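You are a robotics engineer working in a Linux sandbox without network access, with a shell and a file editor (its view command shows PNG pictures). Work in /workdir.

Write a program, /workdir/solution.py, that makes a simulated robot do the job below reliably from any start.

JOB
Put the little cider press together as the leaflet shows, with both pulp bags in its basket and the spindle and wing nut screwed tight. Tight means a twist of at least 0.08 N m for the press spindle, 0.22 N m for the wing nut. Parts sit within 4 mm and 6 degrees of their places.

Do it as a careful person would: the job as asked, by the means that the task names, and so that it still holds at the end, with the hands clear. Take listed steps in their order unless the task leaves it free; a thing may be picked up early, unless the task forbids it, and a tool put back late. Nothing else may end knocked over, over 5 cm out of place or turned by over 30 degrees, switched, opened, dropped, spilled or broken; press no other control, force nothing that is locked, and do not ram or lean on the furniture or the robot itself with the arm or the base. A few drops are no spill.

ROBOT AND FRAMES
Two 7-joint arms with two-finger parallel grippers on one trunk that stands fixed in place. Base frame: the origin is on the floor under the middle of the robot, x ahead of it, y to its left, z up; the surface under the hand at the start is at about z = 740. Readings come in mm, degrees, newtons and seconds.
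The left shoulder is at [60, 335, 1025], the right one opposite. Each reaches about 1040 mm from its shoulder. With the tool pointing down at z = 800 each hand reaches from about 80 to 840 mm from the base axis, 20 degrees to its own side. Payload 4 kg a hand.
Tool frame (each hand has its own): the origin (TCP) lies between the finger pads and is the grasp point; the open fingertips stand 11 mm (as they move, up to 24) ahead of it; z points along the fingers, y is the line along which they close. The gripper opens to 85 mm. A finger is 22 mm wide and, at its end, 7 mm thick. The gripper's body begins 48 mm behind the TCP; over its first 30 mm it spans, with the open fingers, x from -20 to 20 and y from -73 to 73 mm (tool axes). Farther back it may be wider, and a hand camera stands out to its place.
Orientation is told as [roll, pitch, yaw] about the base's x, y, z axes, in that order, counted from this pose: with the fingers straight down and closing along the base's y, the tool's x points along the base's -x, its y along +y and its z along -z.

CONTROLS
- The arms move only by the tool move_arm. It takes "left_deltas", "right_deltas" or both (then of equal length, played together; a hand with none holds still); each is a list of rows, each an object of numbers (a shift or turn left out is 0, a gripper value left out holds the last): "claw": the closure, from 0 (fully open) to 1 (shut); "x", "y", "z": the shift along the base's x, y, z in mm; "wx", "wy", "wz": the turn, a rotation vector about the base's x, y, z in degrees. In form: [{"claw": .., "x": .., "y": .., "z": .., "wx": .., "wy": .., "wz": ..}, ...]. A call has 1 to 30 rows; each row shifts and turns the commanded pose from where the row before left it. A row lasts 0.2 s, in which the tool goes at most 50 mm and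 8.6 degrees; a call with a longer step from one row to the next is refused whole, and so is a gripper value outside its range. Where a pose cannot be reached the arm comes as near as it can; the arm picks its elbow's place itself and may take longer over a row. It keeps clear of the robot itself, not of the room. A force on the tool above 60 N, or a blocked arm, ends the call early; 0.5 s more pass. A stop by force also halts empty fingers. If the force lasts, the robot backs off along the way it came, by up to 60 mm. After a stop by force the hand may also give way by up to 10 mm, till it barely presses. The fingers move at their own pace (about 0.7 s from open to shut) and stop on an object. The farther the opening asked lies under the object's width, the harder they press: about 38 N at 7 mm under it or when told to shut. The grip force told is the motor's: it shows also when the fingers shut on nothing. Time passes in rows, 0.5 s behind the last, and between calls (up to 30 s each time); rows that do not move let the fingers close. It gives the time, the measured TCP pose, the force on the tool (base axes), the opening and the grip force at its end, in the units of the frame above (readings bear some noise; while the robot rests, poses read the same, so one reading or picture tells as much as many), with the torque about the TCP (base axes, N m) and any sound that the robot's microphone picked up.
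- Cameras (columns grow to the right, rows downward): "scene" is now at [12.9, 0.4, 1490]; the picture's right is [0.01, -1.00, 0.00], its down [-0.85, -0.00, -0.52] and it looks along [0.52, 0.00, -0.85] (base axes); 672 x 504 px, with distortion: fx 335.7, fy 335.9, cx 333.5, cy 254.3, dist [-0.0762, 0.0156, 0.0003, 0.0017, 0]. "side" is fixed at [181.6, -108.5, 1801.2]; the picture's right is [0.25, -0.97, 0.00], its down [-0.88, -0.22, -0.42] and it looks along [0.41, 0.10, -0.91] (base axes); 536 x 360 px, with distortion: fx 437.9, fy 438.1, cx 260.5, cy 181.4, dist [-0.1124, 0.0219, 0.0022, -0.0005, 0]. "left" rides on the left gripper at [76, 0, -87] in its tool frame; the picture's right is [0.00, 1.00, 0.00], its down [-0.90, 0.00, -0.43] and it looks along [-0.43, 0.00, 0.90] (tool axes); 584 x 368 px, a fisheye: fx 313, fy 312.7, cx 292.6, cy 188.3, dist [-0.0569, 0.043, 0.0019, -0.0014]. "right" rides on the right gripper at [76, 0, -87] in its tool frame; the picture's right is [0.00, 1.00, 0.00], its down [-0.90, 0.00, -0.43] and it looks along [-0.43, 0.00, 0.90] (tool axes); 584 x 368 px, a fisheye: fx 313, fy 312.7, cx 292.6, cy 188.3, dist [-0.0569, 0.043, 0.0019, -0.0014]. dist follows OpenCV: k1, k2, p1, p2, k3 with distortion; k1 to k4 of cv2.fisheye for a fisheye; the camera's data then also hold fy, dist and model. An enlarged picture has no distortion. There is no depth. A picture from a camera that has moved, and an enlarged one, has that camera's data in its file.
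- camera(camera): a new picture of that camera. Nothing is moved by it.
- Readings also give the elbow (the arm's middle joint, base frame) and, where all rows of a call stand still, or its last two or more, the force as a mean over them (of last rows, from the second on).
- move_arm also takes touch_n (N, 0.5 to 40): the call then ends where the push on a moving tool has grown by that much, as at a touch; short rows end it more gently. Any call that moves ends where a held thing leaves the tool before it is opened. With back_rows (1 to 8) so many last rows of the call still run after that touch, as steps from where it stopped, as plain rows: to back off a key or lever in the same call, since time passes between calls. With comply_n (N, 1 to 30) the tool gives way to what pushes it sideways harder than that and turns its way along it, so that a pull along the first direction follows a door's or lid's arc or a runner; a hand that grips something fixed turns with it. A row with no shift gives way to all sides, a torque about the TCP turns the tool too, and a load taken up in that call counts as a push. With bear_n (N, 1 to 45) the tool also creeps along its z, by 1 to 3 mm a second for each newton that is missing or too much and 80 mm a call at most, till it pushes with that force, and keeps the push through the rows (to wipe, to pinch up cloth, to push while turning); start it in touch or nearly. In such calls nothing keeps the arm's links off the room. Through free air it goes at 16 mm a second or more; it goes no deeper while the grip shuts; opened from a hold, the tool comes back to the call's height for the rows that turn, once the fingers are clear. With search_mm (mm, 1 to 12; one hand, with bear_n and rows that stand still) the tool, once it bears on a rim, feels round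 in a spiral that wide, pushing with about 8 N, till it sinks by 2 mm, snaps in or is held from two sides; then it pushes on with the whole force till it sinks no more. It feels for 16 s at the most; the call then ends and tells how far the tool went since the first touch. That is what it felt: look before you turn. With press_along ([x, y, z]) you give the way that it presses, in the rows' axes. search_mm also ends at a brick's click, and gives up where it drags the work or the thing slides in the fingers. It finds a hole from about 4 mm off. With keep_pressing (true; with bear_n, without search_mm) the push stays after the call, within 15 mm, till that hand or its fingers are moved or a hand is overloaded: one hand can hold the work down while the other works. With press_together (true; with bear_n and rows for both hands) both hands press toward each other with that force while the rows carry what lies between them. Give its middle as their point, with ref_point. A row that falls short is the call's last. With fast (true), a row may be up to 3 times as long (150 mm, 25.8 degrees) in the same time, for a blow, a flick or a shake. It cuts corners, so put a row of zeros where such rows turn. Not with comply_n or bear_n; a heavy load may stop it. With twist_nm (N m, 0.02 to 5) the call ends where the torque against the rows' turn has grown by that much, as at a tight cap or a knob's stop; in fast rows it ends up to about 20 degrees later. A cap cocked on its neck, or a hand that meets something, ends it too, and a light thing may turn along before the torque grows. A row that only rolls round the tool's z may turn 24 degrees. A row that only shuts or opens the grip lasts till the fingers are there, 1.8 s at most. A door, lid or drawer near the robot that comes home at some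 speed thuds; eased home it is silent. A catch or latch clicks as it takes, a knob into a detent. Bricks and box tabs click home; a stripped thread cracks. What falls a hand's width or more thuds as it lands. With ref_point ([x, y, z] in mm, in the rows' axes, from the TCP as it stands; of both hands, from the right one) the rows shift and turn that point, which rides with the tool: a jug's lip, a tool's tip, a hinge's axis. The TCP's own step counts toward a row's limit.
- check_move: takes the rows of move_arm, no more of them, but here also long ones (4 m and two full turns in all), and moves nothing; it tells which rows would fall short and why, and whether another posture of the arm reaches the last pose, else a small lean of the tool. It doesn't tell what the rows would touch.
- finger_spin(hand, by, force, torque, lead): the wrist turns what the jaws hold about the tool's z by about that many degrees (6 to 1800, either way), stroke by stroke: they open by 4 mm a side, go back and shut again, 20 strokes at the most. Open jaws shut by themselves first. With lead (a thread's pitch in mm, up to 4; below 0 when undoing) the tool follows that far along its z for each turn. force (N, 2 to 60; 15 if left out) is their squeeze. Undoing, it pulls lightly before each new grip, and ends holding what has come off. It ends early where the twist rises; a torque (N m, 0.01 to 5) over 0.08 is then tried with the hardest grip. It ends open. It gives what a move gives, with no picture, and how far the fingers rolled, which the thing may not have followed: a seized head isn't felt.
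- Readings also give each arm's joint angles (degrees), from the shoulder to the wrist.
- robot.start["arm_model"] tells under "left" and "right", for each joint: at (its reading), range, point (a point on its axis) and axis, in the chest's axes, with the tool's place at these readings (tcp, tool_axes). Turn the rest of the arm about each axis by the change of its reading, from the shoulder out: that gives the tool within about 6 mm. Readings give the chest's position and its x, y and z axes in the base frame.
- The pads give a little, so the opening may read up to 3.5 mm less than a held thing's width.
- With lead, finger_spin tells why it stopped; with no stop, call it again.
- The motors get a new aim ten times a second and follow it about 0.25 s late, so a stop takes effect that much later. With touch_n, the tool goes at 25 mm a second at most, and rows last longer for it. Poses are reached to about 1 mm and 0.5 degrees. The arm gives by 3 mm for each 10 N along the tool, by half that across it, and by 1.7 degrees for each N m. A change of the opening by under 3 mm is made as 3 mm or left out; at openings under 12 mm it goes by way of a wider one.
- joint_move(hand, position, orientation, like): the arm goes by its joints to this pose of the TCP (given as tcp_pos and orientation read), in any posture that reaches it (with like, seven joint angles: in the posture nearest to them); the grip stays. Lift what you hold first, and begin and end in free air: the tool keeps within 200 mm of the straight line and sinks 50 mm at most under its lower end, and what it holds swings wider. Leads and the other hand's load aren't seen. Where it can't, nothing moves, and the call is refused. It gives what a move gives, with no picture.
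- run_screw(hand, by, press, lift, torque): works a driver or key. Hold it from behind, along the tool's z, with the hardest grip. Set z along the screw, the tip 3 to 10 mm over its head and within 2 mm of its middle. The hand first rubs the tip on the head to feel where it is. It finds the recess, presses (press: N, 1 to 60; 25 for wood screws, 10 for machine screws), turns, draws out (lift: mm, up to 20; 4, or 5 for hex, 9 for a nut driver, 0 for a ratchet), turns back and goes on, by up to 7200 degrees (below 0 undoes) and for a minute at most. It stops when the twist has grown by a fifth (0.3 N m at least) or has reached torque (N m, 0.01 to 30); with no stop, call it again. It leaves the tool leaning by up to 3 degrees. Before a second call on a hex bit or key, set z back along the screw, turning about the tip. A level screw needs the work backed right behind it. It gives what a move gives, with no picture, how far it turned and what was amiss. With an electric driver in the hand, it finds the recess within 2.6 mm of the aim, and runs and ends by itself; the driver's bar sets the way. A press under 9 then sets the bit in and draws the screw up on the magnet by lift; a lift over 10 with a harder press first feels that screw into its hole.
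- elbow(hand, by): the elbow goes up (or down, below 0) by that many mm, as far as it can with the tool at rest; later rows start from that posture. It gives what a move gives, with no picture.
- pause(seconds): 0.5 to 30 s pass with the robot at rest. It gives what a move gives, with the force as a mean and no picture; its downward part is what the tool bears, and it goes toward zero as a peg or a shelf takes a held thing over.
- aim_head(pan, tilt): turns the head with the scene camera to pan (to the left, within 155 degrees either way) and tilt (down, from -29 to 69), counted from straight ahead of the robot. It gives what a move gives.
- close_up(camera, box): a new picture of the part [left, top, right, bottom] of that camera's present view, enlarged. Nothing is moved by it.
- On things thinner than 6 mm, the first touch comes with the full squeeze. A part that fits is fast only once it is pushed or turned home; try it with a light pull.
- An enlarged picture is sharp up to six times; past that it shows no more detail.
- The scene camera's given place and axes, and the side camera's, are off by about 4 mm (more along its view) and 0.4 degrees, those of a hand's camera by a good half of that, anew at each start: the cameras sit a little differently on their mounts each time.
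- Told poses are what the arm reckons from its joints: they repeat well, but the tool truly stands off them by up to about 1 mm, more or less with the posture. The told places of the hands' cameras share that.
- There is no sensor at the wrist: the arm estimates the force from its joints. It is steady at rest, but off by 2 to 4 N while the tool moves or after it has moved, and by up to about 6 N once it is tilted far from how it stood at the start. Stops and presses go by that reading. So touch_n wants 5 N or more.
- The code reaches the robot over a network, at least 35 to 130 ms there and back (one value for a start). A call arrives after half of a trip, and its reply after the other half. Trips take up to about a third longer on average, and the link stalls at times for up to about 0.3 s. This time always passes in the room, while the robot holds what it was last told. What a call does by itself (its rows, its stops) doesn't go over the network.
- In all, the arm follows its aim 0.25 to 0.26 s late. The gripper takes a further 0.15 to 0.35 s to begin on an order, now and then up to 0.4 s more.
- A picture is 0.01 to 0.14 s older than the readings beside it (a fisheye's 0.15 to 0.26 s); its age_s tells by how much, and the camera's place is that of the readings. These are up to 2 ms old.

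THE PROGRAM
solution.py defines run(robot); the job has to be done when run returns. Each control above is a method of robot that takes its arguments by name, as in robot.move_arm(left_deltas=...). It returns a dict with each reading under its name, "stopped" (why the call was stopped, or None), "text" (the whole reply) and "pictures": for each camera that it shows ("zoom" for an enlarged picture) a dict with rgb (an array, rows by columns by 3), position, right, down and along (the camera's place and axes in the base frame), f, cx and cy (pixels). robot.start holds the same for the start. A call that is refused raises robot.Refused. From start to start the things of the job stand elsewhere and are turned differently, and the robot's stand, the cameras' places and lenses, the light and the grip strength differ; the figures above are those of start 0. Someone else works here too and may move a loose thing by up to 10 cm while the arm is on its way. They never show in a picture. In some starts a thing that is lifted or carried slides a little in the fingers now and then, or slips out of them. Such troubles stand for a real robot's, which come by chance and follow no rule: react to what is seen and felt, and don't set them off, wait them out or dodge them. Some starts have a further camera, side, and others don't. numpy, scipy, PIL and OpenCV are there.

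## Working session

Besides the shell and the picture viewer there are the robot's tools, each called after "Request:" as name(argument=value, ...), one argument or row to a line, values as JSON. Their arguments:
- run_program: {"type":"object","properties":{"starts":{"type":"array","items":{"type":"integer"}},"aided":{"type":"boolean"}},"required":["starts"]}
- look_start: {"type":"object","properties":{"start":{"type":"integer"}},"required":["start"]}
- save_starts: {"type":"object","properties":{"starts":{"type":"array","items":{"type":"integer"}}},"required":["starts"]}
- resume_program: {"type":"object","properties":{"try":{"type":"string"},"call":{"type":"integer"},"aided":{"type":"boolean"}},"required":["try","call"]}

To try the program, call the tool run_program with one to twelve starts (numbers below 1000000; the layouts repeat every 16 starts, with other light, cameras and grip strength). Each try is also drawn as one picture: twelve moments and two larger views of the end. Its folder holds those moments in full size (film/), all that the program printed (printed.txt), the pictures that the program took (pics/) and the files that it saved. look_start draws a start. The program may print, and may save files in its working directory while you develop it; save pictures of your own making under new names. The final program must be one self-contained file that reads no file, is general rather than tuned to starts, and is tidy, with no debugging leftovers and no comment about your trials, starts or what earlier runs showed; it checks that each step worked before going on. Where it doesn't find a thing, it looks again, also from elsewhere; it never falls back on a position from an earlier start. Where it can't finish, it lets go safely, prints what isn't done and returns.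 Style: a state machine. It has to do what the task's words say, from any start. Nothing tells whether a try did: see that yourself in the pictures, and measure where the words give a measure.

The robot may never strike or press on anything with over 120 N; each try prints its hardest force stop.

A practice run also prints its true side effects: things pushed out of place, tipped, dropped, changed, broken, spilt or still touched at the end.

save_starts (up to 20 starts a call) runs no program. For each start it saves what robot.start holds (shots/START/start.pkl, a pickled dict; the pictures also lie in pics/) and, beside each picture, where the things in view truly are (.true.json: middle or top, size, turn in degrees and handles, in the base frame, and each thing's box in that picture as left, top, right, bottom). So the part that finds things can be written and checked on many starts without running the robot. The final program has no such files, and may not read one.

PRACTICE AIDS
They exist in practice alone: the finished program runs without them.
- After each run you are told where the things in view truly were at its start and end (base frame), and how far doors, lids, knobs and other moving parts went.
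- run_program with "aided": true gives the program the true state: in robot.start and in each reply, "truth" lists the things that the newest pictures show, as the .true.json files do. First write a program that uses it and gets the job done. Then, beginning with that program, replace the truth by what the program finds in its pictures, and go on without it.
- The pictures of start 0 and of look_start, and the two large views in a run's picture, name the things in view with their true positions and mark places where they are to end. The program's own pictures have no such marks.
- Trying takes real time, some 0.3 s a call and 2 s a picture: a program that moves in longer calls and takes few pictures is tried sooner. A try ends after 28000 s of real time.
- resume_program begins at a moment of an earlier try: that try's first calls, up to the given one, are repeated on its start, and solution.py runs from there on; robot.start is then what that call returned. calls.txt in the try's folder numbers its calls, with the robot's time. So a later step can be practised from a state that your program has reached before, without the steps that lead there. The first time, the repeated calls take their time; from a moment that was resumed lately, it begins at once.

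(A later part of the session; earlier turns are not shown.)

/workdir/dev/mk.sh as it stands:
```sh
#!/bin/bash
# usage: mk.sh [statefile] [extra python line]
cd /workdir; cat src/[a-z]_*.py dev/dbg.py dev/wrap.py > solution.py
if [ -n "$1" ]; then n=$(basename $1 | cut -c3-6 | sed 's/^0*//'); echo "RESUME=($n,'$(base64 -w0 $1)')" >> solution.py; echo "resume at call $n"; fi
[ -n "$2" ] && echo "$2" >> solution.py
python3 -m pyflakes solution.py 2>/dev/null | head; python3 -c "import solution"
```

```bash
cd /workdir; wc -l src/*.py dev/*.py dev/mk.sh; cat src/a_geom.py src/c_parts.py
```

```text
   240 src/a_geom.py
   214 src/b_vision.py
   188 src/c_parts.py
   243 src/d_arm.py
   198 src/e_search.py
   238 src/f_bench.py
   479 src/g_job.py
   112 dev/base.py
    42 dev/dbg.py
    23 dev/e1.py
     8 dev/e10.py
     8 dev/e11.py
    38 dev/e2.py
    15 dev/e3.py
    29 dev/e4.py
    38 dev/e5.py
    40 dev/e6.py
    12 dev/e7.py
    10 dev/e8.py
     8 dev/e9.py
    72 dev/fake.py
    32 dev/gen.py
     8 dev/m.py
    22 dev/rect.py
    13 dev/res.py
    33 dev/t1.py
    26 dev/t2.py
    13 dev/t3.py
     5 dev/t4.py
    16 dev/t5.py
    15 dev/t6.py
    11 dev/t7.py
    11 dev/t8.py
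    16 dev/t9.py
    45 dev/vis.py
   130 dev/wrap.py
     6 dev/mk.sh
  2657 total
"""Puts the little cider press together as its leaflet shows.

Lengths are in mm, angles in degrees, forces in N. Places are in the robot's base frame.
"""
import copy
import enum
import functools
import itertools
from dataclasses import dataclass, replace

import cv2
import numpy as np
from scipy.spatial.transform import Rotation

# ---------------------------------------------------------------- geometry

UP = np.array([0.0, 0.0, 1.0])


def vec(*values):
    return np.array(values, float)


def norm(v):
    return float(np.linalg.norm(v))


def unit(v):
    v = np.asarray(v, float)
    return v / np.maximum(np.linalg.norm(v, axis=-1, keepdims=True), 1e-9)


def turn(rotation_vector):
    return Rotation.from_rotvec(rotation_vector, degrees=True).as_matrix()


def turn_vector(matrix):
    return Rotation.from_matrix(matrix).as_rotvec(degrees=True)


def turn_z(angle):
    c, s = np.cos(np.radians(angle)), np.sin(np.radians(angle))
    return np.array([[c, -s, 0], [s, c, 0], [0, 0, 1]])


def heading(angle):
    return turn_z(angle)[:, 0]


def bearing(v):
    return float(np.degrees(np.arctan2(v[1], v[0])))


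def wrap(angle, period=360):
    return (angle + period / 2) % period - period / 2


def angle_between(a, b):
    return float(np.degrees(np.arccos(np.clip(unit(a) @ unit(b), -1, 1))))


def flat(v):
    return vec(v[0], v[1], 0)


def swing(a, b):
    """The shortest rotation, as a vector, that takes direction a to direction b."""
    return unit(np.cross(a, b)) * angle_between(a, b)


def ramp(x, zero_at, one_at):
    return np.clip((x - zero_at) / (one_at - zero_at), 0, 1)


class Pose:
    """A rigid frame: origin p and axes R."""

    def __init__(self, p=(0, 0, 0), R=np.eye(3)):
        self.p, self.R = np.array(p, float), np.array(R, float)

    @staticmethod
    def at(x=0, y=0, z=0, yaw=0):
        return Pose((x, y, z), turn_z(yaw))

    def __mul__(self, other):
        return Pose(self(other.p), self.R @ other.R)

    def __call__(self, points):
        return np.asarray(points, float) @ self.R.T + self.p

    def inverse(self):
        return Pose(-self.p @ self.R, self.R.T)

    def shifted(self, by):
        return Pose(self.p + by, self.R)

    def nudged(self, step):
        """Shifted by step[:3] and turned about its origin by step[3:], both in its own axes."""
        return self * Pose(step[:3], turn(step[3:]))

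    def turned_about(self, point, rotation_vector):
        rotation = turn(rotation_vector)
        return Pose(point + rotation @ (self.p - point), rotation @ self.R)

    @property
    def yaw(self):
        return bearing(turn(swing(self.R[:, 2], UP)) @ self.R[:, 0])

    @property
    def tilt(self):
        return angle_between(self.R[:, 2], UP)


def rectangle(x0, x1, y0, y1):
    return np.array([[x0, y0], [x1, y0], [x1, y1], [x0, y1]], float)


def arc(radius, start, end, count):
    a = np.radians(np.linspace(start, end, count))
    return radius * np.c_[np.cos(a), np.sin(a)]


def circle(radius, count=48):
    return arc(radius, 0, 360, count + 1)[:-1]


def turned(outline, angle):
    return outline @ turn_z(angle)[:2, :2].T


@dataclass(eq=False)
class Prism:
    """A convex outline drawn out from z0 to z1, with points a step apart on its edges, at most so many on one.

    A hole hides nothing, nor does a prism that is not solid; a mute one has no edges to look for. With creases the
    whole rim of the top counts. The contrast, if known, is the way in which the tones drop at its edges.
    """
    outline: np.ndarray
    z0: float
    z1: float
    step: float = 3.0
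    most: int = 1000
    hole: bool = False
    solid: bool = True
    mute: bool = False
    foot: bool = True
    creases: bool = False
    contrast: tuple = (0, 0, 0)

    def __post_init__(self):
        self.outline = np.array(self.outline, float)
        self.solid, self.foot = self.solid and not self.hole, self.foot and not self.hole
        self.levels = np.linspace(self.z0, self.z1, 1 + min(round((self.z1 - self.z0) / self.step), self.most))[1:-1]
        sides = np.roll(self.outline, -1, 0) - self.outline
        lengths = np.linalg.norm(sides, axis=1).clip(None, self.most * self.step)
        self.normals = unit(sides[:, ::-1] * [1, -1]) * (-1 if self.hole else 1)
        ends = np.cumsum(lengths)
        along = np.arange(self.step / 2, ends[-1], self.step)
        self.side = np.searchsorted(ends, along)
        share = 1 - (ends[self.side] - along) / lengths[self.side]
        self.rim = self.outline[self.side] + sides[self.side] * share[:, None]
        self.planes = np.vstack([np.c_[self.normals, np.zeros(len(sides)), (self.normals * self.outline).sum(1)],
                                 [0, 0, 1, self.z1], [0, 0, -1, -self.z0]])
        self.corners = np.vstack([np.c_[self.outline, np.full(len(sides), z)] for z in (self.z0, self.z1)])

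    def placed(self, pose, **changes):
        """The prism, standing upright at a pose."""
        return replace(self, outline=turned(self.outline, pose.yaw) + pose.p[:2],
                       z0=self.z0 + pose.p[2], z1=self.z1 + pose.p[2], **changes)

    def contour(self, eye):
        """Rows of point, tangent, outward direction and contrast along the outline that the eye sees."""
        faces = ((eye[:2] - self.outline) * self.normals).sum(1) > 0
        rows = []
        for z, up in [(self.z1, 1)] + [(self.z0, -1)] * self.foot:
            use = (faces[self.side] != (up * (eye[2] - z) > 0)) | (self.creases and up > 0)
            n, one = self.normals[self.side[use]], np.ones(use.sum())
            rows.append(np.c_[self.rim[use], z * one, -n[:, 1], n[:, 0], 0 * one, n, up * one])
        if self.foot:
            for i in np.flatnonzero(faces != np.roll(faces, 1)):
                rest = np.r_[UP, self.normals[i] + self.normals[i - 1], 0]
                rows += [np.r_[self.outline[i], z, rest] for z in self.levels]
        rows = np.vstack(rows)
        return np.c_[rows, np.tile(self.contrast, (len(rows), 1))]

    def hides(self, points, eye, margin=-0.4):
        depth = points @ self.planes[:, :3].T - self.planes[:, 3] - margin
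        rate = (eye - points) @ self.planes[:, :3].T
        t = -depth / np.where(np.abs(rate) < 1e-9, 1e-9, rate)
        return np.where(rate < 0, t, 0).max(1).clip(0) < np.where(rate >= 0, t, 1).min(1).clip(None, 1)

    def distance(self, points):
        """Roughly how far the points lie outside."""
        depth = points @ self.planes[:, :3].T - self.planes[:, 3]
        return np.hypot(depth[:, :-2].max(1).clip(0), depth[:, -2:].max(1).clip(0))


def skin(prisms, step):
    """Points on the surface of the prisms, about a step apart."""
    points = []
    for prism in prisms:
        rim = Prism(prism.outline, 0, 1, step).rim
        rim = np.vstack([rim, prism.outline]) if len(prism.outline) < 8 else rim
        low, high = prism.outline.min(0), prism.outline.max(0)
        cap = np.mgrid[low[0] + step:high[0]:step, low[1] + step:high[1]:step].reshape(2, -1).T
        cap = cap[prism.distance(np.c_[cap, np.full(len(cap), prism.z0)]) == 0]
        levels = np.linspace(prism.z0, prism.z1, 2 + int((prism.z1 - prism.z0) / step))
        points += [np.c_[rim, np.full(len(rim), z)] for z in levels]
        points += [np.c_[cap, np.full(len(cap), z)] for z in (prism.z0, prism.z1)]
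    return np.vstack(points)


def around(point, radius, rise=0.0):
    """Points that span a drum about a point."""
    ring = np.c_[circle(radius, 8), np.zeros(8)] + point
    return np.vstack([ring, ring + UP * rise])


def margin_round(points, margin):
    """The points, each shifted by the margin along every axis and back."""
    return (points[:, None] + margin * np.vstack([np.eye(3), -np.eye(3)])).reshape(-1, 3)


def hidden(bodies, points, eye, margin=-0.4):
    """Which points lie behind one of the bodies, each a pair of prisms and pose."""
    mask = np.zeros(len(points), bool)
    for prisms, pose in bodies:
        back = pose.inverse()
        local, local_eye = back(points), back(eye)
        for prism in prisms:
            if prism.solid:
                mask |= prism.hides(local, local_eye, margin)
    return mask


def contour(prisms, pose, eye):
    """The visible outline of a shape in its own frame: points, tangents, outward directions and contrasts."""
    local_eye = pose.inverse()(eye)
    rows = np.vstack([prism.contour(local_eye) for prism in prisms if not prism.mute])
    return np.hsplit(rows[~hidden([(prisms, Pose())], rows[:, :3], local_eye)], 4)


# ---------------------------------------------------------------- the parts, each in its own frame with z = 0 at its foot

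TOOL_DOWN = np.diag([-1.0, 1.0, -1.0])
SOCKET_RADIUS = 55.3
SOCKET_BEARINGS = [22.5 + 45 * k for k in range(8)]
PAN_FLOOR, PAN_TOP, HOOP_TOP, SPINDLE_TOP = 36.0, 54.0, 157.0, 204.5
SPINDLE_LENGTH = 182.0
ALL_ROUND = tuple(range(0, 360, 30))


def fingertip(opening):
    """How far the fingertips stand ahead of the TCP."""
    return float(np.interp(opening, [12, 25, 42, 64, 85], [24, 23.6, 22, 17.7, 11]))


@dataclass(frozen=True)
class Grip:
    """Where the fingertips meet a part, the hand's yaw there, and the part's width between the pads."""
    tip: tuple
    yaw: float
    width: float
    gap: float = 8.0

    @property
    def opening(self):
        return self.width + 2 * self.gap

    @property
    def tool(self):
        """The tool in the part's frame."""
        return Pose(self.tip + UP * fingertip(self.width), turn_z(self.yaw) @ TOOL_DOWN)

    def centred(self, hold):
        """A part's pose in the tool's frame once the pads have squared it up."""
        tip = hold(self.tip)
        return hold.turned_about(tip, swing(hold.R @ heading(self.yaw + 90), vec(0, 1, 0))).shifted(vec(0, -tip[1], 0))


def both_ways(tip, yaw, width, gap=8.0):
    return [Grip(tip, yaw + half_turn, width, gap) for half_turn in (0, 180)]


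class Kind:
    """A sort of thing.

    shape is its outline and bulk the room it takes; paint tells how much a colour is like its own; it looks the
    same after a turn by period (0: it is round); grips serve to put it into the press, spare grips only to move it.
    """

    def __init__(self, name, shape, paint, period, bulk=None, grips=(), spare_grips=(), lift=15.0, rest=Pose()):
        self.name, self.shape, self.paint, self.period, self.rest = name, shape, paint, period, rest
        self.grips, self.spare_grips, self.lift = list(grips), list(spare_grips), lift
        self.bulk = bulk or [prism for prism in shape if prism.solid]
        self.corners = np.vstack([prism.corners for prism in self.bulk])
        self.middle = (self.corners.min(0) + self.corners.max(0)) / 2
        self.radius = float(np.linalg.norm(self.corners - self.middle, axis=1).max())
        self.skin = skin(self.bulk, 7)

    @property
    def turns(self):
        return tuple(range(0, 360, self.period)) if self.period else ALL_ROUND


def red_paint(light, warm, red):
    return ramp(red - 0.5 * warm, 0.12, 0.28)


def wood_paint(light, warm, red):
    return ramp(warm, 0.2, 0.4) * ramp(red - 0.5 * warm, 0.08, 0.02)


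def pale_paint(light, warm, red):
    return ramp(warm, 0.08, 0.2) * ramp(warm, 0.85, 0.65) * ramp(red - 0.5 * warm, 0.02, -0.03)


def walnut_paint(light, warm, red):
    return ramp(warm, 0.1, 0.22) * ramp(red - 0.5 * warm, -0.05, -0.01) * ramp(red - 0.5 * warm, 0.25, 0.15)


def brass_paint(light, warm, red):
    return ramp(warm, 0.35, 0.7) * ramp(red - 0.5 * warm, -0.02, -0.1)


def iron_paint(light, warm, red):
    return ramp(light, -0.35, -0.65) * ramp(warm, 0.3, 0.15)


SOCKETS = [Prism(turned(wall, angle), PAN_FLOOR, PAN_TOP, 2.5, foot=False, contrast=(1, 0, 0.5))
           for angle in SOCKET_BEARINGS for wall in (
    rectangle(60.7, 64.0, -20.2, 20.2), rectangle(46.6, 49.9, -17.2, 17.2),
    rectangle(49.9, 60.7, 17.6, 20.2), rectangle(49.9, 60.7, -20.2, -17.6))]
RIM = [Prism(circle(94, 96), 28, 52, 4, solid=False, contrast=(0, 0, 1.3))]
SPOUT = Prism(rectangle(-17, 17, -118, -93), 30, 46, contrast=(0, 0, 1.3))
RACK_SLOTS = [Pose.at(x, y, 6) for x in (27.5, -27.5) for y in (-75, -25, 25, 75)]
IN_HOLDER = Pose.at(z=4)

PAN = Kind("pan", RIM + [SPOUT], red_paint, 360, bulk=[Prism(circle(94, 24), 24, PAN_TOP), SPOUT])
LEAFLET = Kind("leaflet", [Prism([[0, 0], [170, 0], [158, 278]], -215, 215, 6)], None, 360,
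               rest=Pose(R=turn([90, 0, 0])))
RACK = Kind("rack", [Prism(rectangle(-50, 50, -105, 105), 0, 26, 4)], wood_paint, 180)
HOLDER = Kind("spindle holder", [Prism(rectangle(-22, 22, -22, 22), 0, 40)], wood_paint, 90)
STAVE = Kind("stave", [Prism(rectangle(-5, 5, -17, 17), 0, 115.5, 1, most=12),
                       Prism(rectangle(-3.4, 3.4, -15.4, 15.4), 115.5, 118, 0.7, foot=False, creases=True, most=10)],
             wood_paint, 180, bulk=[Prism(rectangle(-5, 5, -17, 17), 0, 118)], grips=both_ways((0, 0, 88), 90, 10, 7), lift=28)
HOOP = Kind("hoop", [Prism(circle(67.5, 72), 0, 18.5, 4, solid=False, creases=True),
                     Prism(circle(53.5, 72), 15, 18.5, 4, hole=True, creases=True)],
            iron_paint, 0,
            bulk=[Prism(turned(np.vstack([arc(67.5, -10, 10, 3), arc(53.5, 10, -10, 2)]), angle), 0, 18.5)
                  for angle in range(0, 360, 20)],
            grips=[grip for angle in ALL_ROUND
                   for grip in both_ways((*(60.5 * heading(angle))[:2], 7.5), angle + 90, 13.5)])
SPINDLE = Kind("spindle", [Prism(circle(7, 24), 13.5, SPINDLE_LENGTH - 2, 2), Prism(circle(5, 24), 3, SPINDLE_LENGTH, 2)],
               None, 0, grips=[Grip((0, 0, SPINDLE_LENGTH - 32), angle, 14, 10) for angle in ALL_ROUND], lift=42)
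BAG = Kind("pulp bag", [Prism(np.vstack([arc(43.6, -69.6, 69.6, 13) - [26.5, 0], [[-17, 34.5], [-17, -34.5]]]), 4, 101.7)],
           pale_paint, 360,
           bulk=[Prism(np.vstack([arc(44.5, -70, 70, 9) - [26.8, 0], [[-17.7, 35], [-17.7, -35]]]), 0, 104)],
           grips=both_ways((-1, -23, 90), 90, 33, 10), spare_grips=both_ways((0, 0, 78), 90, 35, 12))
BOARD = Kind("board", [Prism(arc(47.6, -88.8, 88.8, 25), 0, 12), Prism(rectangle(15.5, 45.5, -6, 6), 12, 27, 2)],
             pale_paint, 360, grips=both_ways((31, 0, 14), 0, 12))
BLOCK = Kind("block", [Prism(rectangle(-28, 28, -11, 11), 0, 24, 2)], walnut_paint, 180,
             grips=both_ways((0, 0, 9), 90, 56, 7), spare_grips=both_ways((0, 0, 6), 0, 22, 10))
WASHER = Kind("washer", [Prism(circle(28), 0, 8, 2.5, solid=False), Prism(circle(7.5, 24), 4, 7, 2, hole=True)], None, 0,
              bulk=[Prism(circle(28, 16), 0, 8)], grips=[Grip((0, 0, 1.8), angle, 56) for angle in ALL_ROUND])
NUT = Kind("wing nut", [Prism(circle(16, 36), 0, 24, 2), Prism(circle(7.2, 24), 12, 24, 2, hole=True)] + [
    Prism(turned(rectangle(inner, outer, -4.2, 4.2), angle), low, high, 2) for angle in (0, 180)
    for inner, outer, low, high in ((15, 27, 4, 27), (27, 39, 8, 32), (39, 50, 14, 34.5))],
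    brass_paint, 180, grips=both_ways((0, 0, 6), 0, 32, 9))


def stocked_rack(slots):
    """The rack as it looks with staves in these slots."""
    staves = [Prism(rectangle(-5, 5, -17, 17) + slot.p[:2], 26, 123) for slot in slots]
    return Kind("rack", RACK.shape + staves, wood_paint, 180 if len(slots) == len(RACK_SLOTS) else 360)


@dataclass(eq=False)
class Seat:
    """A part's place in the pan's frame.

    The part waits at hover above it, which it nears from the side if aside is given, and is let go at release.
    """
    kind: Kind
    pose: Pose
    hover: float
    release: float = 0.0
    aside: tuple = (0, 0, 0)


def leaflet_steps():
    """The seats in the leaflet's order; those of one step may be filled in any order."""
    return [
        [Seat(STAVE, Pose.at(yaw=angle) * Pose.at(SOCKET_RADIUS, 0, PAN_FLOOR), 22) for angle in SOCKET_BEARINGS],
        [Seat(HOOP, Pose.at(z=HOOP_TOP - 18.5), 22, release=8)],
        [Seat(SPINDLE, Pose.at(z=SPINDLE_TOP - SPINDLE_LENGTH), 36, release=11)],
        [Seat(BAG, Pose.at(27 * s, 0, PAN_FLOOR, 90 - 90 * s), 126, release=32.5, aside=(16 * s, 0, 0)) for s in (1, -1)],
        [Seat(BOARD, Pose.at(0.6 * s, 0, 140, 90 - 90 * s), 22, aside=(16 * s, 0, 0)) for s in (1, -1)],
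        [Seat(BLOCK, Pose.at(0, 21.5 * s, 152), 20, aside=(0, 16 * s, 0)) for s in (1, -1)],
        [Seat(WASHER, Pose.at(z=176), 33)],
        [Seat(NUT, Pose.at(z=184), 25, release=17)]]


class Thing:
    """A thing at its place. With a carrier (the rack, the holder, the pan or a hand) it moves as that does."""

    def __init__(self, kind, pose, carrier=None):
        self.kind, self.seat = kind, None
        self.put(pose, carrier)

    def put(self, pose, carrier=None):
        self.carrier, self.local = carrier, carrier.pose.inverse() * pose if carrier else pose

    @property
    def pose(self):
        return self.carrier.pose * self.local if self.carrier else self.local

    @property
    def middle(self):
        return self.pose(self.kind.middle)

    @property
    def corners(self):
        return self.pose(self.kind.corners)

    @property
    def body(self):
        return self.kind.bulk, self.pose
```

```bash
cd /workdir; cat src/g_job.py
```

```text
# ---------------------------------------------------------------- the job

SPINDLE_TWIST, NUT_TWIST, THREAD_LEAD = 0.15, 0.32, 2.0
EASY_REACH, LONGEST_PULL, FINGER_TO_PAN_AXIS = 628.0, 46.0, 36.0
MOST_TROUBLES, MOST_STATES = 8, 500


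class State(enum.Enum):
    SURVEY = "looks over the table"
    SEEK = "looks for a missing thing with the hands' cameras"
    CALIBRATE = "learns how the cameras sit"
    PULL_PAN = "draws the pan within easy reach"
    FIND_PAN = "takes a close look at the pan"
    CHOOSE = "chooses the next part and the way to take it"
    PICK = "takes the part"
    SET_DOWN = "sets the part down within the builder's reach"
    SEAT = "puts the part into its seat"
    SCREW_SPINDLE = "screws the spindle tight"
    SCREW_NUT = "screws the wing nut tight"
    CHECK = "looks how the part sits"
    RECOVER = "gets clear after trouble"
    GIVE_UP = "lets go safely"
    FINISH = "takes the hands away"
    END = "has ended"


class Job:
    """The state machine. Each state is a method that gives the next state."""

    def __init__(self, robot):
        self.link = Link(robot)
        self.arms = [Arm(self.link, name) for name in ("left", "right")]
        self.bench = Bench()
        self.builder = self.plan = self.origin = self.trouble = None
        self.scene_shift = np.zeros(3)
        self.pan_is_sure = self.survey_is_fresh = False
        self.troubles = 0

    def run(self, state=State.SURVEY):
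        for count in range(MOST_STATES):
            if state is State.END:
                return
            try:
                state = getattr(self, state.name.lower())()
            except Trouble as trouble:
                print(f"Trouble while the robot {state.value}: {trouble}.")
                state = self.after(trouble, state)
            if count == MOST_STATES - 10 and state is not State.END:
                state = State.GIVE_UP

    def after(self, trouble, state):
        self.trouble, self.troubles = trouble, self.troubles + 1
        for arm in self.arms:
            if arm.load and isinstance(trouble, Lost):
                self.bench.things.remove(arm.load)
                arm.load = None
        if state is State.FINISH:
            return State.END
        if state is State.GIVE_UP:
            return State.FINISH
        return State.RECOVER if self.troubles <= MOST_TROUBLES else State.GIVE_UP

    # ------------------------------------------------------------ moving about

    def travel(self, arm, goal, opening=None):
        """Takes the hand over all things to the goal, slowly wherever it comes near one."""
        for other in self.arms:
            if other is not arm and goal is not arm.home:
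                self.park(other)
        opening = arm.opening if opening is None else opening
        legs = self.bench.route(arm, goal, opening)
        if not legs:
            raise Trouble(f"the {arm.name} hand has no free way")
        for leg in legs:
            if leg is legs[1] and abs(opening - arm.opening) > 2:
                arm.set_opening(opening)
            steps = [(b, min(room_a, room_b) < NEAR) for (a, room_a), (b, room_b) in itertools.pairwise(leg)
                     if norm(a.p - b.p) + a.angle_to(b) > 0.2]
            for near, stretch in itertools.groupby(steps, key=lambda step: step[1]):
                stances = [stance for stance, _ in stretch]
                if not near:
                    arm.move(*stances)
                elif not arm.feel(*stances, force=10):
                    raise Trouble(f"the {arm.name} hand touched something on its way")

    def park(self, arm):
        if norm(arm.pose.p - arm.home.p) > 10:
            self.travel(arm, arm.home)

    def rise(self, arm, by, force=15.0):
        """Lifts the hand slowly."""
        top = arm.goal.p[2] + by
        for _ in range(2):
            if arm.feel(*map(arm.eased, arm.goal.steps(arm.goal.at_height(top), 20, 8)), force=force):
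                return
        raise Trouble(f"the {arm.name} hand is held back")

    def let_go(self, arm, carrier=None):
        """Opens the fingers and lifts them over the part."""
        part, pose, arm.load = arm.load, arm.load.pose, None
        part.put(pose, carrier)
        arm.set_opening(arm.grip.opening)
        self.rise(arm, part.corners[:, 2].max() - arm.pose.p[2] + 30)

    # ------------------------------------------------------------ looking

    def overview(self):
        """A sharp picture of the whole work area from the head."""
        self.link.call("aim_head", pan=0, tilt=52)
        whole = View(self.link.call("camera", camera="scene")["pictures"]["scene"])
        pixels = whole.project([(*corner, self.bench.level + z) for corner in WORK_AREA for z in (0, 130)])
        columns, rows = (np.linspace(pixels[:, i].min(), pixels[:, i].max(), count) for i, count in ((0, 4), (1, 3)))
        view = View(mosaic([self.link.enlarge("scene", whole, np.array([xs, ys]).T + [[-5], [5]])
                            for ys in itertools.pairwise(rows) for xs in itertools.pairwise(columns)]))
        view.frame = view.frame.shifted(self.scene_shift)
        return view

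    def look_from_above(self, arm, point, radius, distance, rolls=(60, 130, 200, 270), but=None):
        """A picture of the place round a point, from the first of these rolls that the hand can get to."""
        for roll in rolls:
            stance = arm.facing(point, distance, roll)
            if self.bench.route(arm, stance, arm.opening) and self.bench.room(arm, stance.pose(arm.outline(arm.opening))) > 20:
                self.travel(arm, stance)
                view = arm.look(around(point, radius), self.bench.screens(but))
                view.screens += [arm.load.body] if arm.load else []
                return view
        return None

    def sight(self, arm, part):
        """Finds out just where the part stands that the hand is over."""
        bench = self.bench
        sought = part.carrier if part.carrier in bench.of(RACK) + bench.of(HOLDER) else part
        if sought.carrier is None:
            looks = bench.looks(sought.kind)
            others = [thing for thing in bench.standing(sought) if thing.carrier is not sought]
            view = arm.look(margin_round(sought.pose(looks.corners), 30))
            yaws = sought.pose.yaw + np.array([0, -10, 10, -20, 20][:5 if looks.period else 1])
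            found, score = Search(view, bench.level, others).find(looks, near=sought.pose(looks.middle), yaws=yaws)
            if score < SURE:
                bench.shunned += [(sought.kind, sought.middle)] * (self.survey_is_fresh and self.troubles > 0)
                raise Trouble(f"the {sought.kind.name} is not where it was seen")
            sought.put(found.pose)
        if part.kind is SPINDLE and part.carrier:
            view = arm.look(margin_round(part.corners, 12), bench.screens(part))
            part.put(fit(view, SPINDLE.shape, part.pose, (0.7, 0.7, 0, 0.7, 0.7, 0), (4, 2, 1))[0], part.carrier)

    def look_at_load(self, arm, pushed=False):
        """Finds out how the part lies in the fingers: it may have slid down, and a push may have tilted it."""
        load = arm.load
        span = margin_round(np.vstack([arm.hold(load.kind.corners) + UP * down for down in (0, 15)]), 12)
        twin = arm.look(arm.pose(span))
        arm.move(arm.eased(arm.goal.shifted(UP * 15 + 2.5 * arm.goal.pose.R[:, 1])))
        view = arm.look(arm.pose(span), self.bench.screens())
        view.twins.append(twin)
        arm.hold = match_load(view, load.kind, arm.hold, pushed)
        load.put(view.tool * arm.hold, arm)

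    def look_at_pan(self, arm):
        """Makes sure from beside the load that the pan stands where it did."""
        bench, pan = self.bench, self.bench.pan
        top = max(thing.corners[:, 2].max() for thing in bench.on(pan) + [pan])
        span = np.vstack([around(pan.pose(UP * PAN_FLOOR), 100), around(flat(pan.pose.p) + UP * top, 75)])
        view = arm.look(span, bench.screens(pan) + [arm.load.body])
        pose, share = fit(view, bench.press(arm.load.kind is STAVE), pan.pose, (2, 2, 0, 0, 0, 1), (2.5, 1.2, 0.7))
        if share < 0.4:
            raise Trouble("the pan is not where it was")
        pan.put(pose)

    # ------------------------------------------------------------ states: getting ready

    def onward(self):
        """The state that follows once the table has been looked at."""
        if not self.bench.pan:
            return State.SEEK
        if not self.builder:
            return State.CALIBRATE
        if not self.pan_is_sure:
            return State.FIND_PAN
        if self.plan and self.plan.arm.load:
            return State.SEAT if self.plan.seat else State.SET_DOWN
        return State.CHOOSE

    def survey(self):
        for arm in self.arms:
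            self.park(arm)
        before = self.bench.pan and self.bench.pan.pose
        self.bench.survey(self.overview())
        self.pan_is_sure &= bool(before) and self.bench.pan.pose is before
        self.survey_is_fresh = True
        return self.onward()

    def seek(self):
        bench = self.bench
        kind = bench.open_seats()[0][0].kind if bench.pan else PAN
        source = {STAVE: RACK, SPINDLE: HOLDER}.get(kind, kind)
        kind = source if bench.lacks(source) else kind
        points = [vec(x, y, bench.level) for y in (-90, -350, 170, 430) for x in (720, 450)]
        for point in points:
            arm = min(self.arms, key=lambda arm: norm(point - arm.shoulder))
            view = self.look_from_above(arm, point, 190, 400, (30, 90, 150))
            if view and bench.discover(Search(view, bench.level, bench.standing()), kind):
                return self.onward()
        bench.shunned.clear()
        raise Trouble(f"no {kind.name} is to be seen")

    def pan_sightings(self, arm, viewpoints):
        """Views of the sockets, each with the pan's pose as it shows there."""
        pan, sightings = self.bench.pan, []
        for distance, rolls in viewpoints:
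            view = self.look_from_above(arm, pan.pose(UP * PAN_TOP), 125, distance, rolls, pan)
            pose, share = match_pan(view, SOCKETS, pan.pose, (0, 8, -8)) if view else (None, 0)
            if share > 0.65:
                sightings.append((view, pose))
        if len(sightings) < 0.6 * len(viewpoints):
            raise Trouble("the pan is not where it was seen")
        return sightings

    def touch_pan_floor(self, arm, middle, yaw):
        """Lowers the shut fingers onto the floor between the sockets. Gives the floor's height."""
        stance = arm.stance_for(Stance(flat(middle) + UP * (self.bench.level + PAN_FLOOR + 24), yaw).pose)
        self.travel(arm, arm.eased(stance.shifted(UP * 35)), 0)
        arm.feel(arm.eased(stance.shifted(UP * 6)))
        if arm.feel(arm.eased(stance.shifted(-UP * 12)), force=6, pace=1.5) or arm.pose.p[2] > stance.p[2] + 10:
            raise Trouble("the pan's floor is not where it seemed")
        return arm.pose(vec(0, 0, 24))[2]

    def calibrate(self):
        bench, seen = self.bench, self.bench.pan.pose
        builder, helper = sorted(self.arms, key=lambda arm: norm((bench.of(RACK) + [bench.pan])[0].pose.p - arm.shoulder))
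        sightings = self.pan_sightings(builder, [(260, (40, 70)), (180, (110, 130)), (250, (180, 200)),
                                                 (180, (250, 230)), (230, (320, 290))])
        middle = np.mean([pose.p for _, pose in sightings], 0)
        bench.level = self.touch_pan_floor(builder, middle, bearing(middle - builder.shoulder) + 175) - PAN_FLOOR
        self.rise(builder, 30)
        guess = Pose.at(*middle[:2], bench.level, sightings[0][1].yaw)
        sightings = [(view, pose * Pose.at(yaw=45 * round(wrap(guess.yaw - pose.yaw) / 45))) for view, pose in sightings]
        builder.mount, pose = adjust_mount(sightings, guess, (20, 20, 0, 0, 0, 10))
        pose = face_spout([view for view, _ in sightings], pose)
        shift = flat(pose.p - seen.p)
        if norm(shift) > 25:
            raise Trouble("the pan has been moved")
        self.scene_shift = self.scene_shift + shift
        bench.overview.frame = bench.overview.frame.shifted(shift)
        for thing in bench.on(None):
            thing.put(thing.pose.shifted(pose.p - seen.p))
        bench.pan.put(pose)
        sightings = self.pan_sightings(helper, [(270, (30, 60)), (200, (100, 70)), (240, (190, 150))])
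        helper.mount, _ = adjust_mount(sightings, pose, (0.5, 0.5, 0.3, 0, 0, 0.2))
        self.builder, self.pan_is_sure = builder, True
        return State.PULL_PAN

    def pull_pan(self):
        bench, arm, pan = self.bench, self.builder, self.bench.pan
        span = flat(arm.shoulder - pan.pose.p)
        distance = min(norm(span) - EASY_REACH, LONGEST_PULL)
        if distance < 4:
            return State.CHOOSE
        ways = [heading(bearing(span) + angle) for angle in (0, 15, -15, 30, -30)]
        way = max(ways, key=lambda way: min(bench.room(arm, pan.pose.shifted(way * distance)(PAN.skin), pan), 15))
        self.touch_pan_floor(arm, pan.pose.p, bearing(way))
        self.rise(arm, 4)
        start, target = arm.goal, pan.pose.shifted(way * distance)
        for _ in range(4):
            short = (target.p - arm.pose(vec(0, 0, 20))) @ way + FINGER_TO_PAN_AXIS
            if short > 1.5:
                arm.feel(arm.goal.shifted(way * short), force=40, pace=2)
        pulled = max((arm.pose(vec(0, 0, 20)) - pan.pose.p) @ way - FINGER_TO_PAN_AXIS, 0)
        pan.put(pan.pose.shifted(way * pulled))
        arm.feel(arm.eased(start.shifted(way * (pulled + 15))), force=40)
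        self.rise(arm, 35)
        return State.FIND_PAN

    def find_pan(self):
        pan = self.bench.pan
        for rolls in ((130, 60), (270, 200)):
            distance = 330 + 130 * bool(self.builder.load)
            view = self.look_from_above(self.builder, pan.pose(UP * PAN_TOP), 125, distance, rolls, pan)
            pose, share = match_pan(view, self.bench.press(), pan.pose) if view else (None, 0)
            if share > 0.55:
                pan.put(pose)
                self.pan_is_sure = True
                return self.onward()
        raise Trouble("the pan is not where it was seen")

    # ------------------------------------------------------------ states: fetching a part

    def choose(self):
        bench, builder = self.bench, self.builder
        if not bench.open_seats():
            return State.FINISH
        seat = max(bench.open_seats()[0], key=lambda seat: norm(bench.pan.pose(seat.pose.p) - builder.shoulder))
        parts = bench.spare(seat.kind)
        if not parts:
            return State.SEEK if self.survey_is_fresh else State.SURVEY
        self.plan = direct_plan(bench, builder, parts, seat) or relay_plan(bench, self.arms, builder, parts, seat)
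        if not self.plan:
            raise Trouble(f"no hand can take the {seat.kind.name}")
        return State.PICK

    def pick(self):
        plan = self.plan
        arm, part, grip, before = plan.arm, plan.part, plan.grip, plan.pick
        self.travel(arm, plan.over(45), grip.opening)
        self.sight(arm, part)
        if norm(plan.pick.p - before.p) > 12 or plan.pick.angle_to(before) > 10:
            return State.CHOOSE
        self.survey_is_fresh = False
        arm.settle(plan.over(30), 0.8)
        if not arm.feel(plan.over(0), plan.pick):
            raise Trouble(f"the fingers met something beside the {part.kind.name}")
        arm.set_opening(0)
        if abs(arm.opening - grip.width) > 4:
            arm.set_opening(grip.opening)
            raise Trouble(f"the fingers did not get the {part.kind.name}")
        self.origin = part.pose
        arm.load, arm.grip, arm.hold = part, grip, grip.centred(arm.pose.inverse() * part.pose)
        part.put(arm.pose * arm.hold, arm)
        self.rise(arm, part.kind.lift, force=30)
        return State.SEAT if plan.seat else State.SET_DOWN

    def lay(self, arm, pose):
        """Takes the load to a pose and lowers it till it touches. Gives how high above the pose it then is."""
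        def holding(rise):
            return arm.eased(arm.stance_for(pose.shifted(UP * rise) * arm.load.local.inverse()))

        self.travel(arm, holding(arm.load.kind.lift + 5))
        self.look_at_load(arm)
        arm.feel(holding(4), force=7)
        arm.feel(holding(-4), force=5, pace=2)
        return arm.load.pose.p[2] - pose.p[2]

    def set_down(self):
        arm, part, goal = self.plan.arm, self.plan.part, self.plan.goal
        if self.lay(arm, goal) > 4:
            self.bench.shunned.append((None, goal(part.kind.middle)))
            self.rise(arm, 20)
            self.lay(arm, self.origin)
            self.let_go(arm)
            raise Trouble(f"something lies where the {part.kind.name} was to go")
        self.let_go(arm)
        part.put(goal)
        return State.CHOOSE

    # ------------------------------------------------------------ states: putting it together

    def over_seat(self, rise, aside=(0, 0, 0)):
        """The stance that holds the load so far above its seat."""
        arm, pose = self.plan.arm, self.bench.pan.pose * self.plan.goal.shifted(UP * rise + aside)
        return arm.eased(arm.stance_for(pose * arm.load.local.inverse()))

    def offset(self):
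        """From the seat to the part."""
        return self.plan.part.pose.p - self.bench.pan.pose(self.plan.goal.p)

    def aim(self, pushed):
        """Brings the load right over its seat."""
        arm, seat = self.plan.arm, self.plan.seat
        self.look_at_load(arm, pushed)
        self.look_at_pan(arm)
        if not arm.feel(self.over_seat(seat.hover, seat.aside), self.over_seat(seat.hover)):
            raise Trouble(f"the {seat.kind.name} met something over its seat")
        arm.settle(self.over_seat(seat.hover), 0.3)

    def lower(self, force):
        """Lowers the load into its seat, feeling round if it stays on a rim. Gives whether it got there."""
        arm, seat = self.plan.arm, self.plan.seat
        highest = seat.release + (9 if seat.kind is STAVE else 4.5)
        if seat.kind is SPINDLE:
            beside = 12 * unit(flat(arm.shoulder - arm.pose.p))
            arm.feel(self.over_seat(seat.release + 8, beside), force=6)
            arm.feel(self.over_seat(seat.release - 8, beside), force=6, pace=1.5)
            highest = self.offset()[2] - 1.2
            self.rise(arm, 5)
            arm.settle(self.over_seat(highest + 5), 0.3)
        stances = [self.over_seat(rise) for rise in np.linspace(self.offset()[2], seat.release + 3, 4)[1:]]
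        if arm.feel(*stances, force=6):
            arm.feel(self.over_seat(seat.release - 5 * (seat.kind is not BAG)), force=6, pace=1.5)
        if self.offset()[2] > highest:
            arm.bear(force, search_mm=3)
        return self.offset()[2] <= highest

    def seat(self):
        arm, seat = self.plan.arm, self.plan.seat
        self.travel(arm, self.over_seat(seat.hover + 10, seat.aside))
        for force in (10, 16, 25):
            self.aim(pushed=force > 10)
            if self.lower(force):
                break
            self.rise(arm, seat.hover + 5 - self.offset()[2], force=30)
        else:
            raise Trouble(f"the {seat.kind.name} does not go into its seat")
        if seat.kind in (SPINDLE, NUT):
            return State.SCREW_SPINDLE if seat.kind is SPINDLE else State.SCREW_NUT
        if seat.kind is STAVE:
            arm.bear(force)
        self.let_go(arm, self.bench.pan)
        return State.CHECK

    def screw_spindle(self):
        arm, spindle = self.plan.arm, self.plan.part
        spindle.put(self.bench.pan.pose * self.plan.goal, self.bench.pan)
        arm.load = None
        for _ in range(7):
            reply = self.link.call("finger_spin", hand=arm.name, by=720, force=20, torque=SPINDLE_TWIST, lead=THREAD_LEAD)
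            arm.goal = arm.stance
            if reply["stopped"]:
                break
        self.rise(arm, 45)
        if "twist" not in (reply["stopped"] or ""):
            raise Trouble("the spindle does not get tight")
        return State.CHECK

    def turn_nut(self, arm, nut):
        """One stroke, as far as the wrist rolls. Gives whether the twist ended it."""
        roll = arm.roll(arm.stance)
        angle = min(roll - 60 if arm.side > 0 else 286 - roll, 232)
        rows = [{"wz": -8.0}] * max(int(angle / 8), 1)
        return not arm.play(rows, bear_n=7, twist_nm=NUT_TWIST)

    def screw_nut(self):
        arm, nut, grip, pan = self.plan.arm, self.plan.part, self.plan.grip, self.bench.pan
        for _ in range(40):
            stopped = self.turn_nut(arm, nut)
            self.let_go(arm, pan)
            if stopped and self.offset()[2] < 3:
                return State.CHECK
            arm.move(Stance(arm.goal.p, arm.goal.yaw + 180))
            view = arm.look(around(nut.pose.p, 60, 35))
            pose, share = fit(view, NUT.shape, nut.pose, (0.7, 0.7, 1.5, 0, 0, 3), (3, 1.5, 0.8))
            nut.put(Pose.at(*pose.p, pose.yaw + 180), pan)
            stance = Stance.of(nut.pose * grip.tool, arm.goal.yaw)
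            arm.settle(stance.at_height(arm.goal.p[2]))
            if not arm.feel(stance):
                raise Trouble("the fingers met the wing nut")
            arm.set_opening(0)
            nut.put(nut.pose, arm)
            arm.load = nut
        raise Trouble("the wing nut does not get tight")

    def check(self):
        bench, plan = self.bench, self.plan
        arm, part, seat = plan.arm, plan.part, plan.seat
        place = bench.pan.pose * plan.goal
        part.put(place, bench.pan)
        arm.move(arm.eased(arm.goal.shifted(UP * 35)))
        view = arm.look(margin_round(part.corners, 15), bench.screens(part))
        pose, share = fit(view, part.kind.shape, place, (1, 1, 1, 0.5, 0.5, 2 * bool(part.kind.period)), (3, 1.5, 0.8))
        part.seat, self.troubles = seat, 0
        return State.CHOOSE if any(seat.kind is step[0].kind for step in bench.open_seats()) else State.SURVEY

    # ------------------------------------------------------------ states: trouble and the end

    def recover(self):
        self.pan_is_sure = False
        for arm in self.arms:
            arm.goal = arm.stance
            if norm(arm.pose.p - arm.home.p) > 10:
                arm.feel(arm.eased(arm.goal.shifted(UP * 30)), force=25)
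        return State.SURVEY

    def give_up(self):
        for arm in self.arms:
            if arm.load:
                self.lay(arm, self.origin)
                self.let_go(arm)
        return State.FINISH

    def finish(self):
        missing = [seat.kind.name for step in self.bench.open_seats() for seat in step]
        print("Not done: " + ", ".join(missing) + "." if missing else "The press is put together.")
        for arm in self.arms:
            self.park(arm)
        return State.END


def run(robot):
    Job(robot).run()
```

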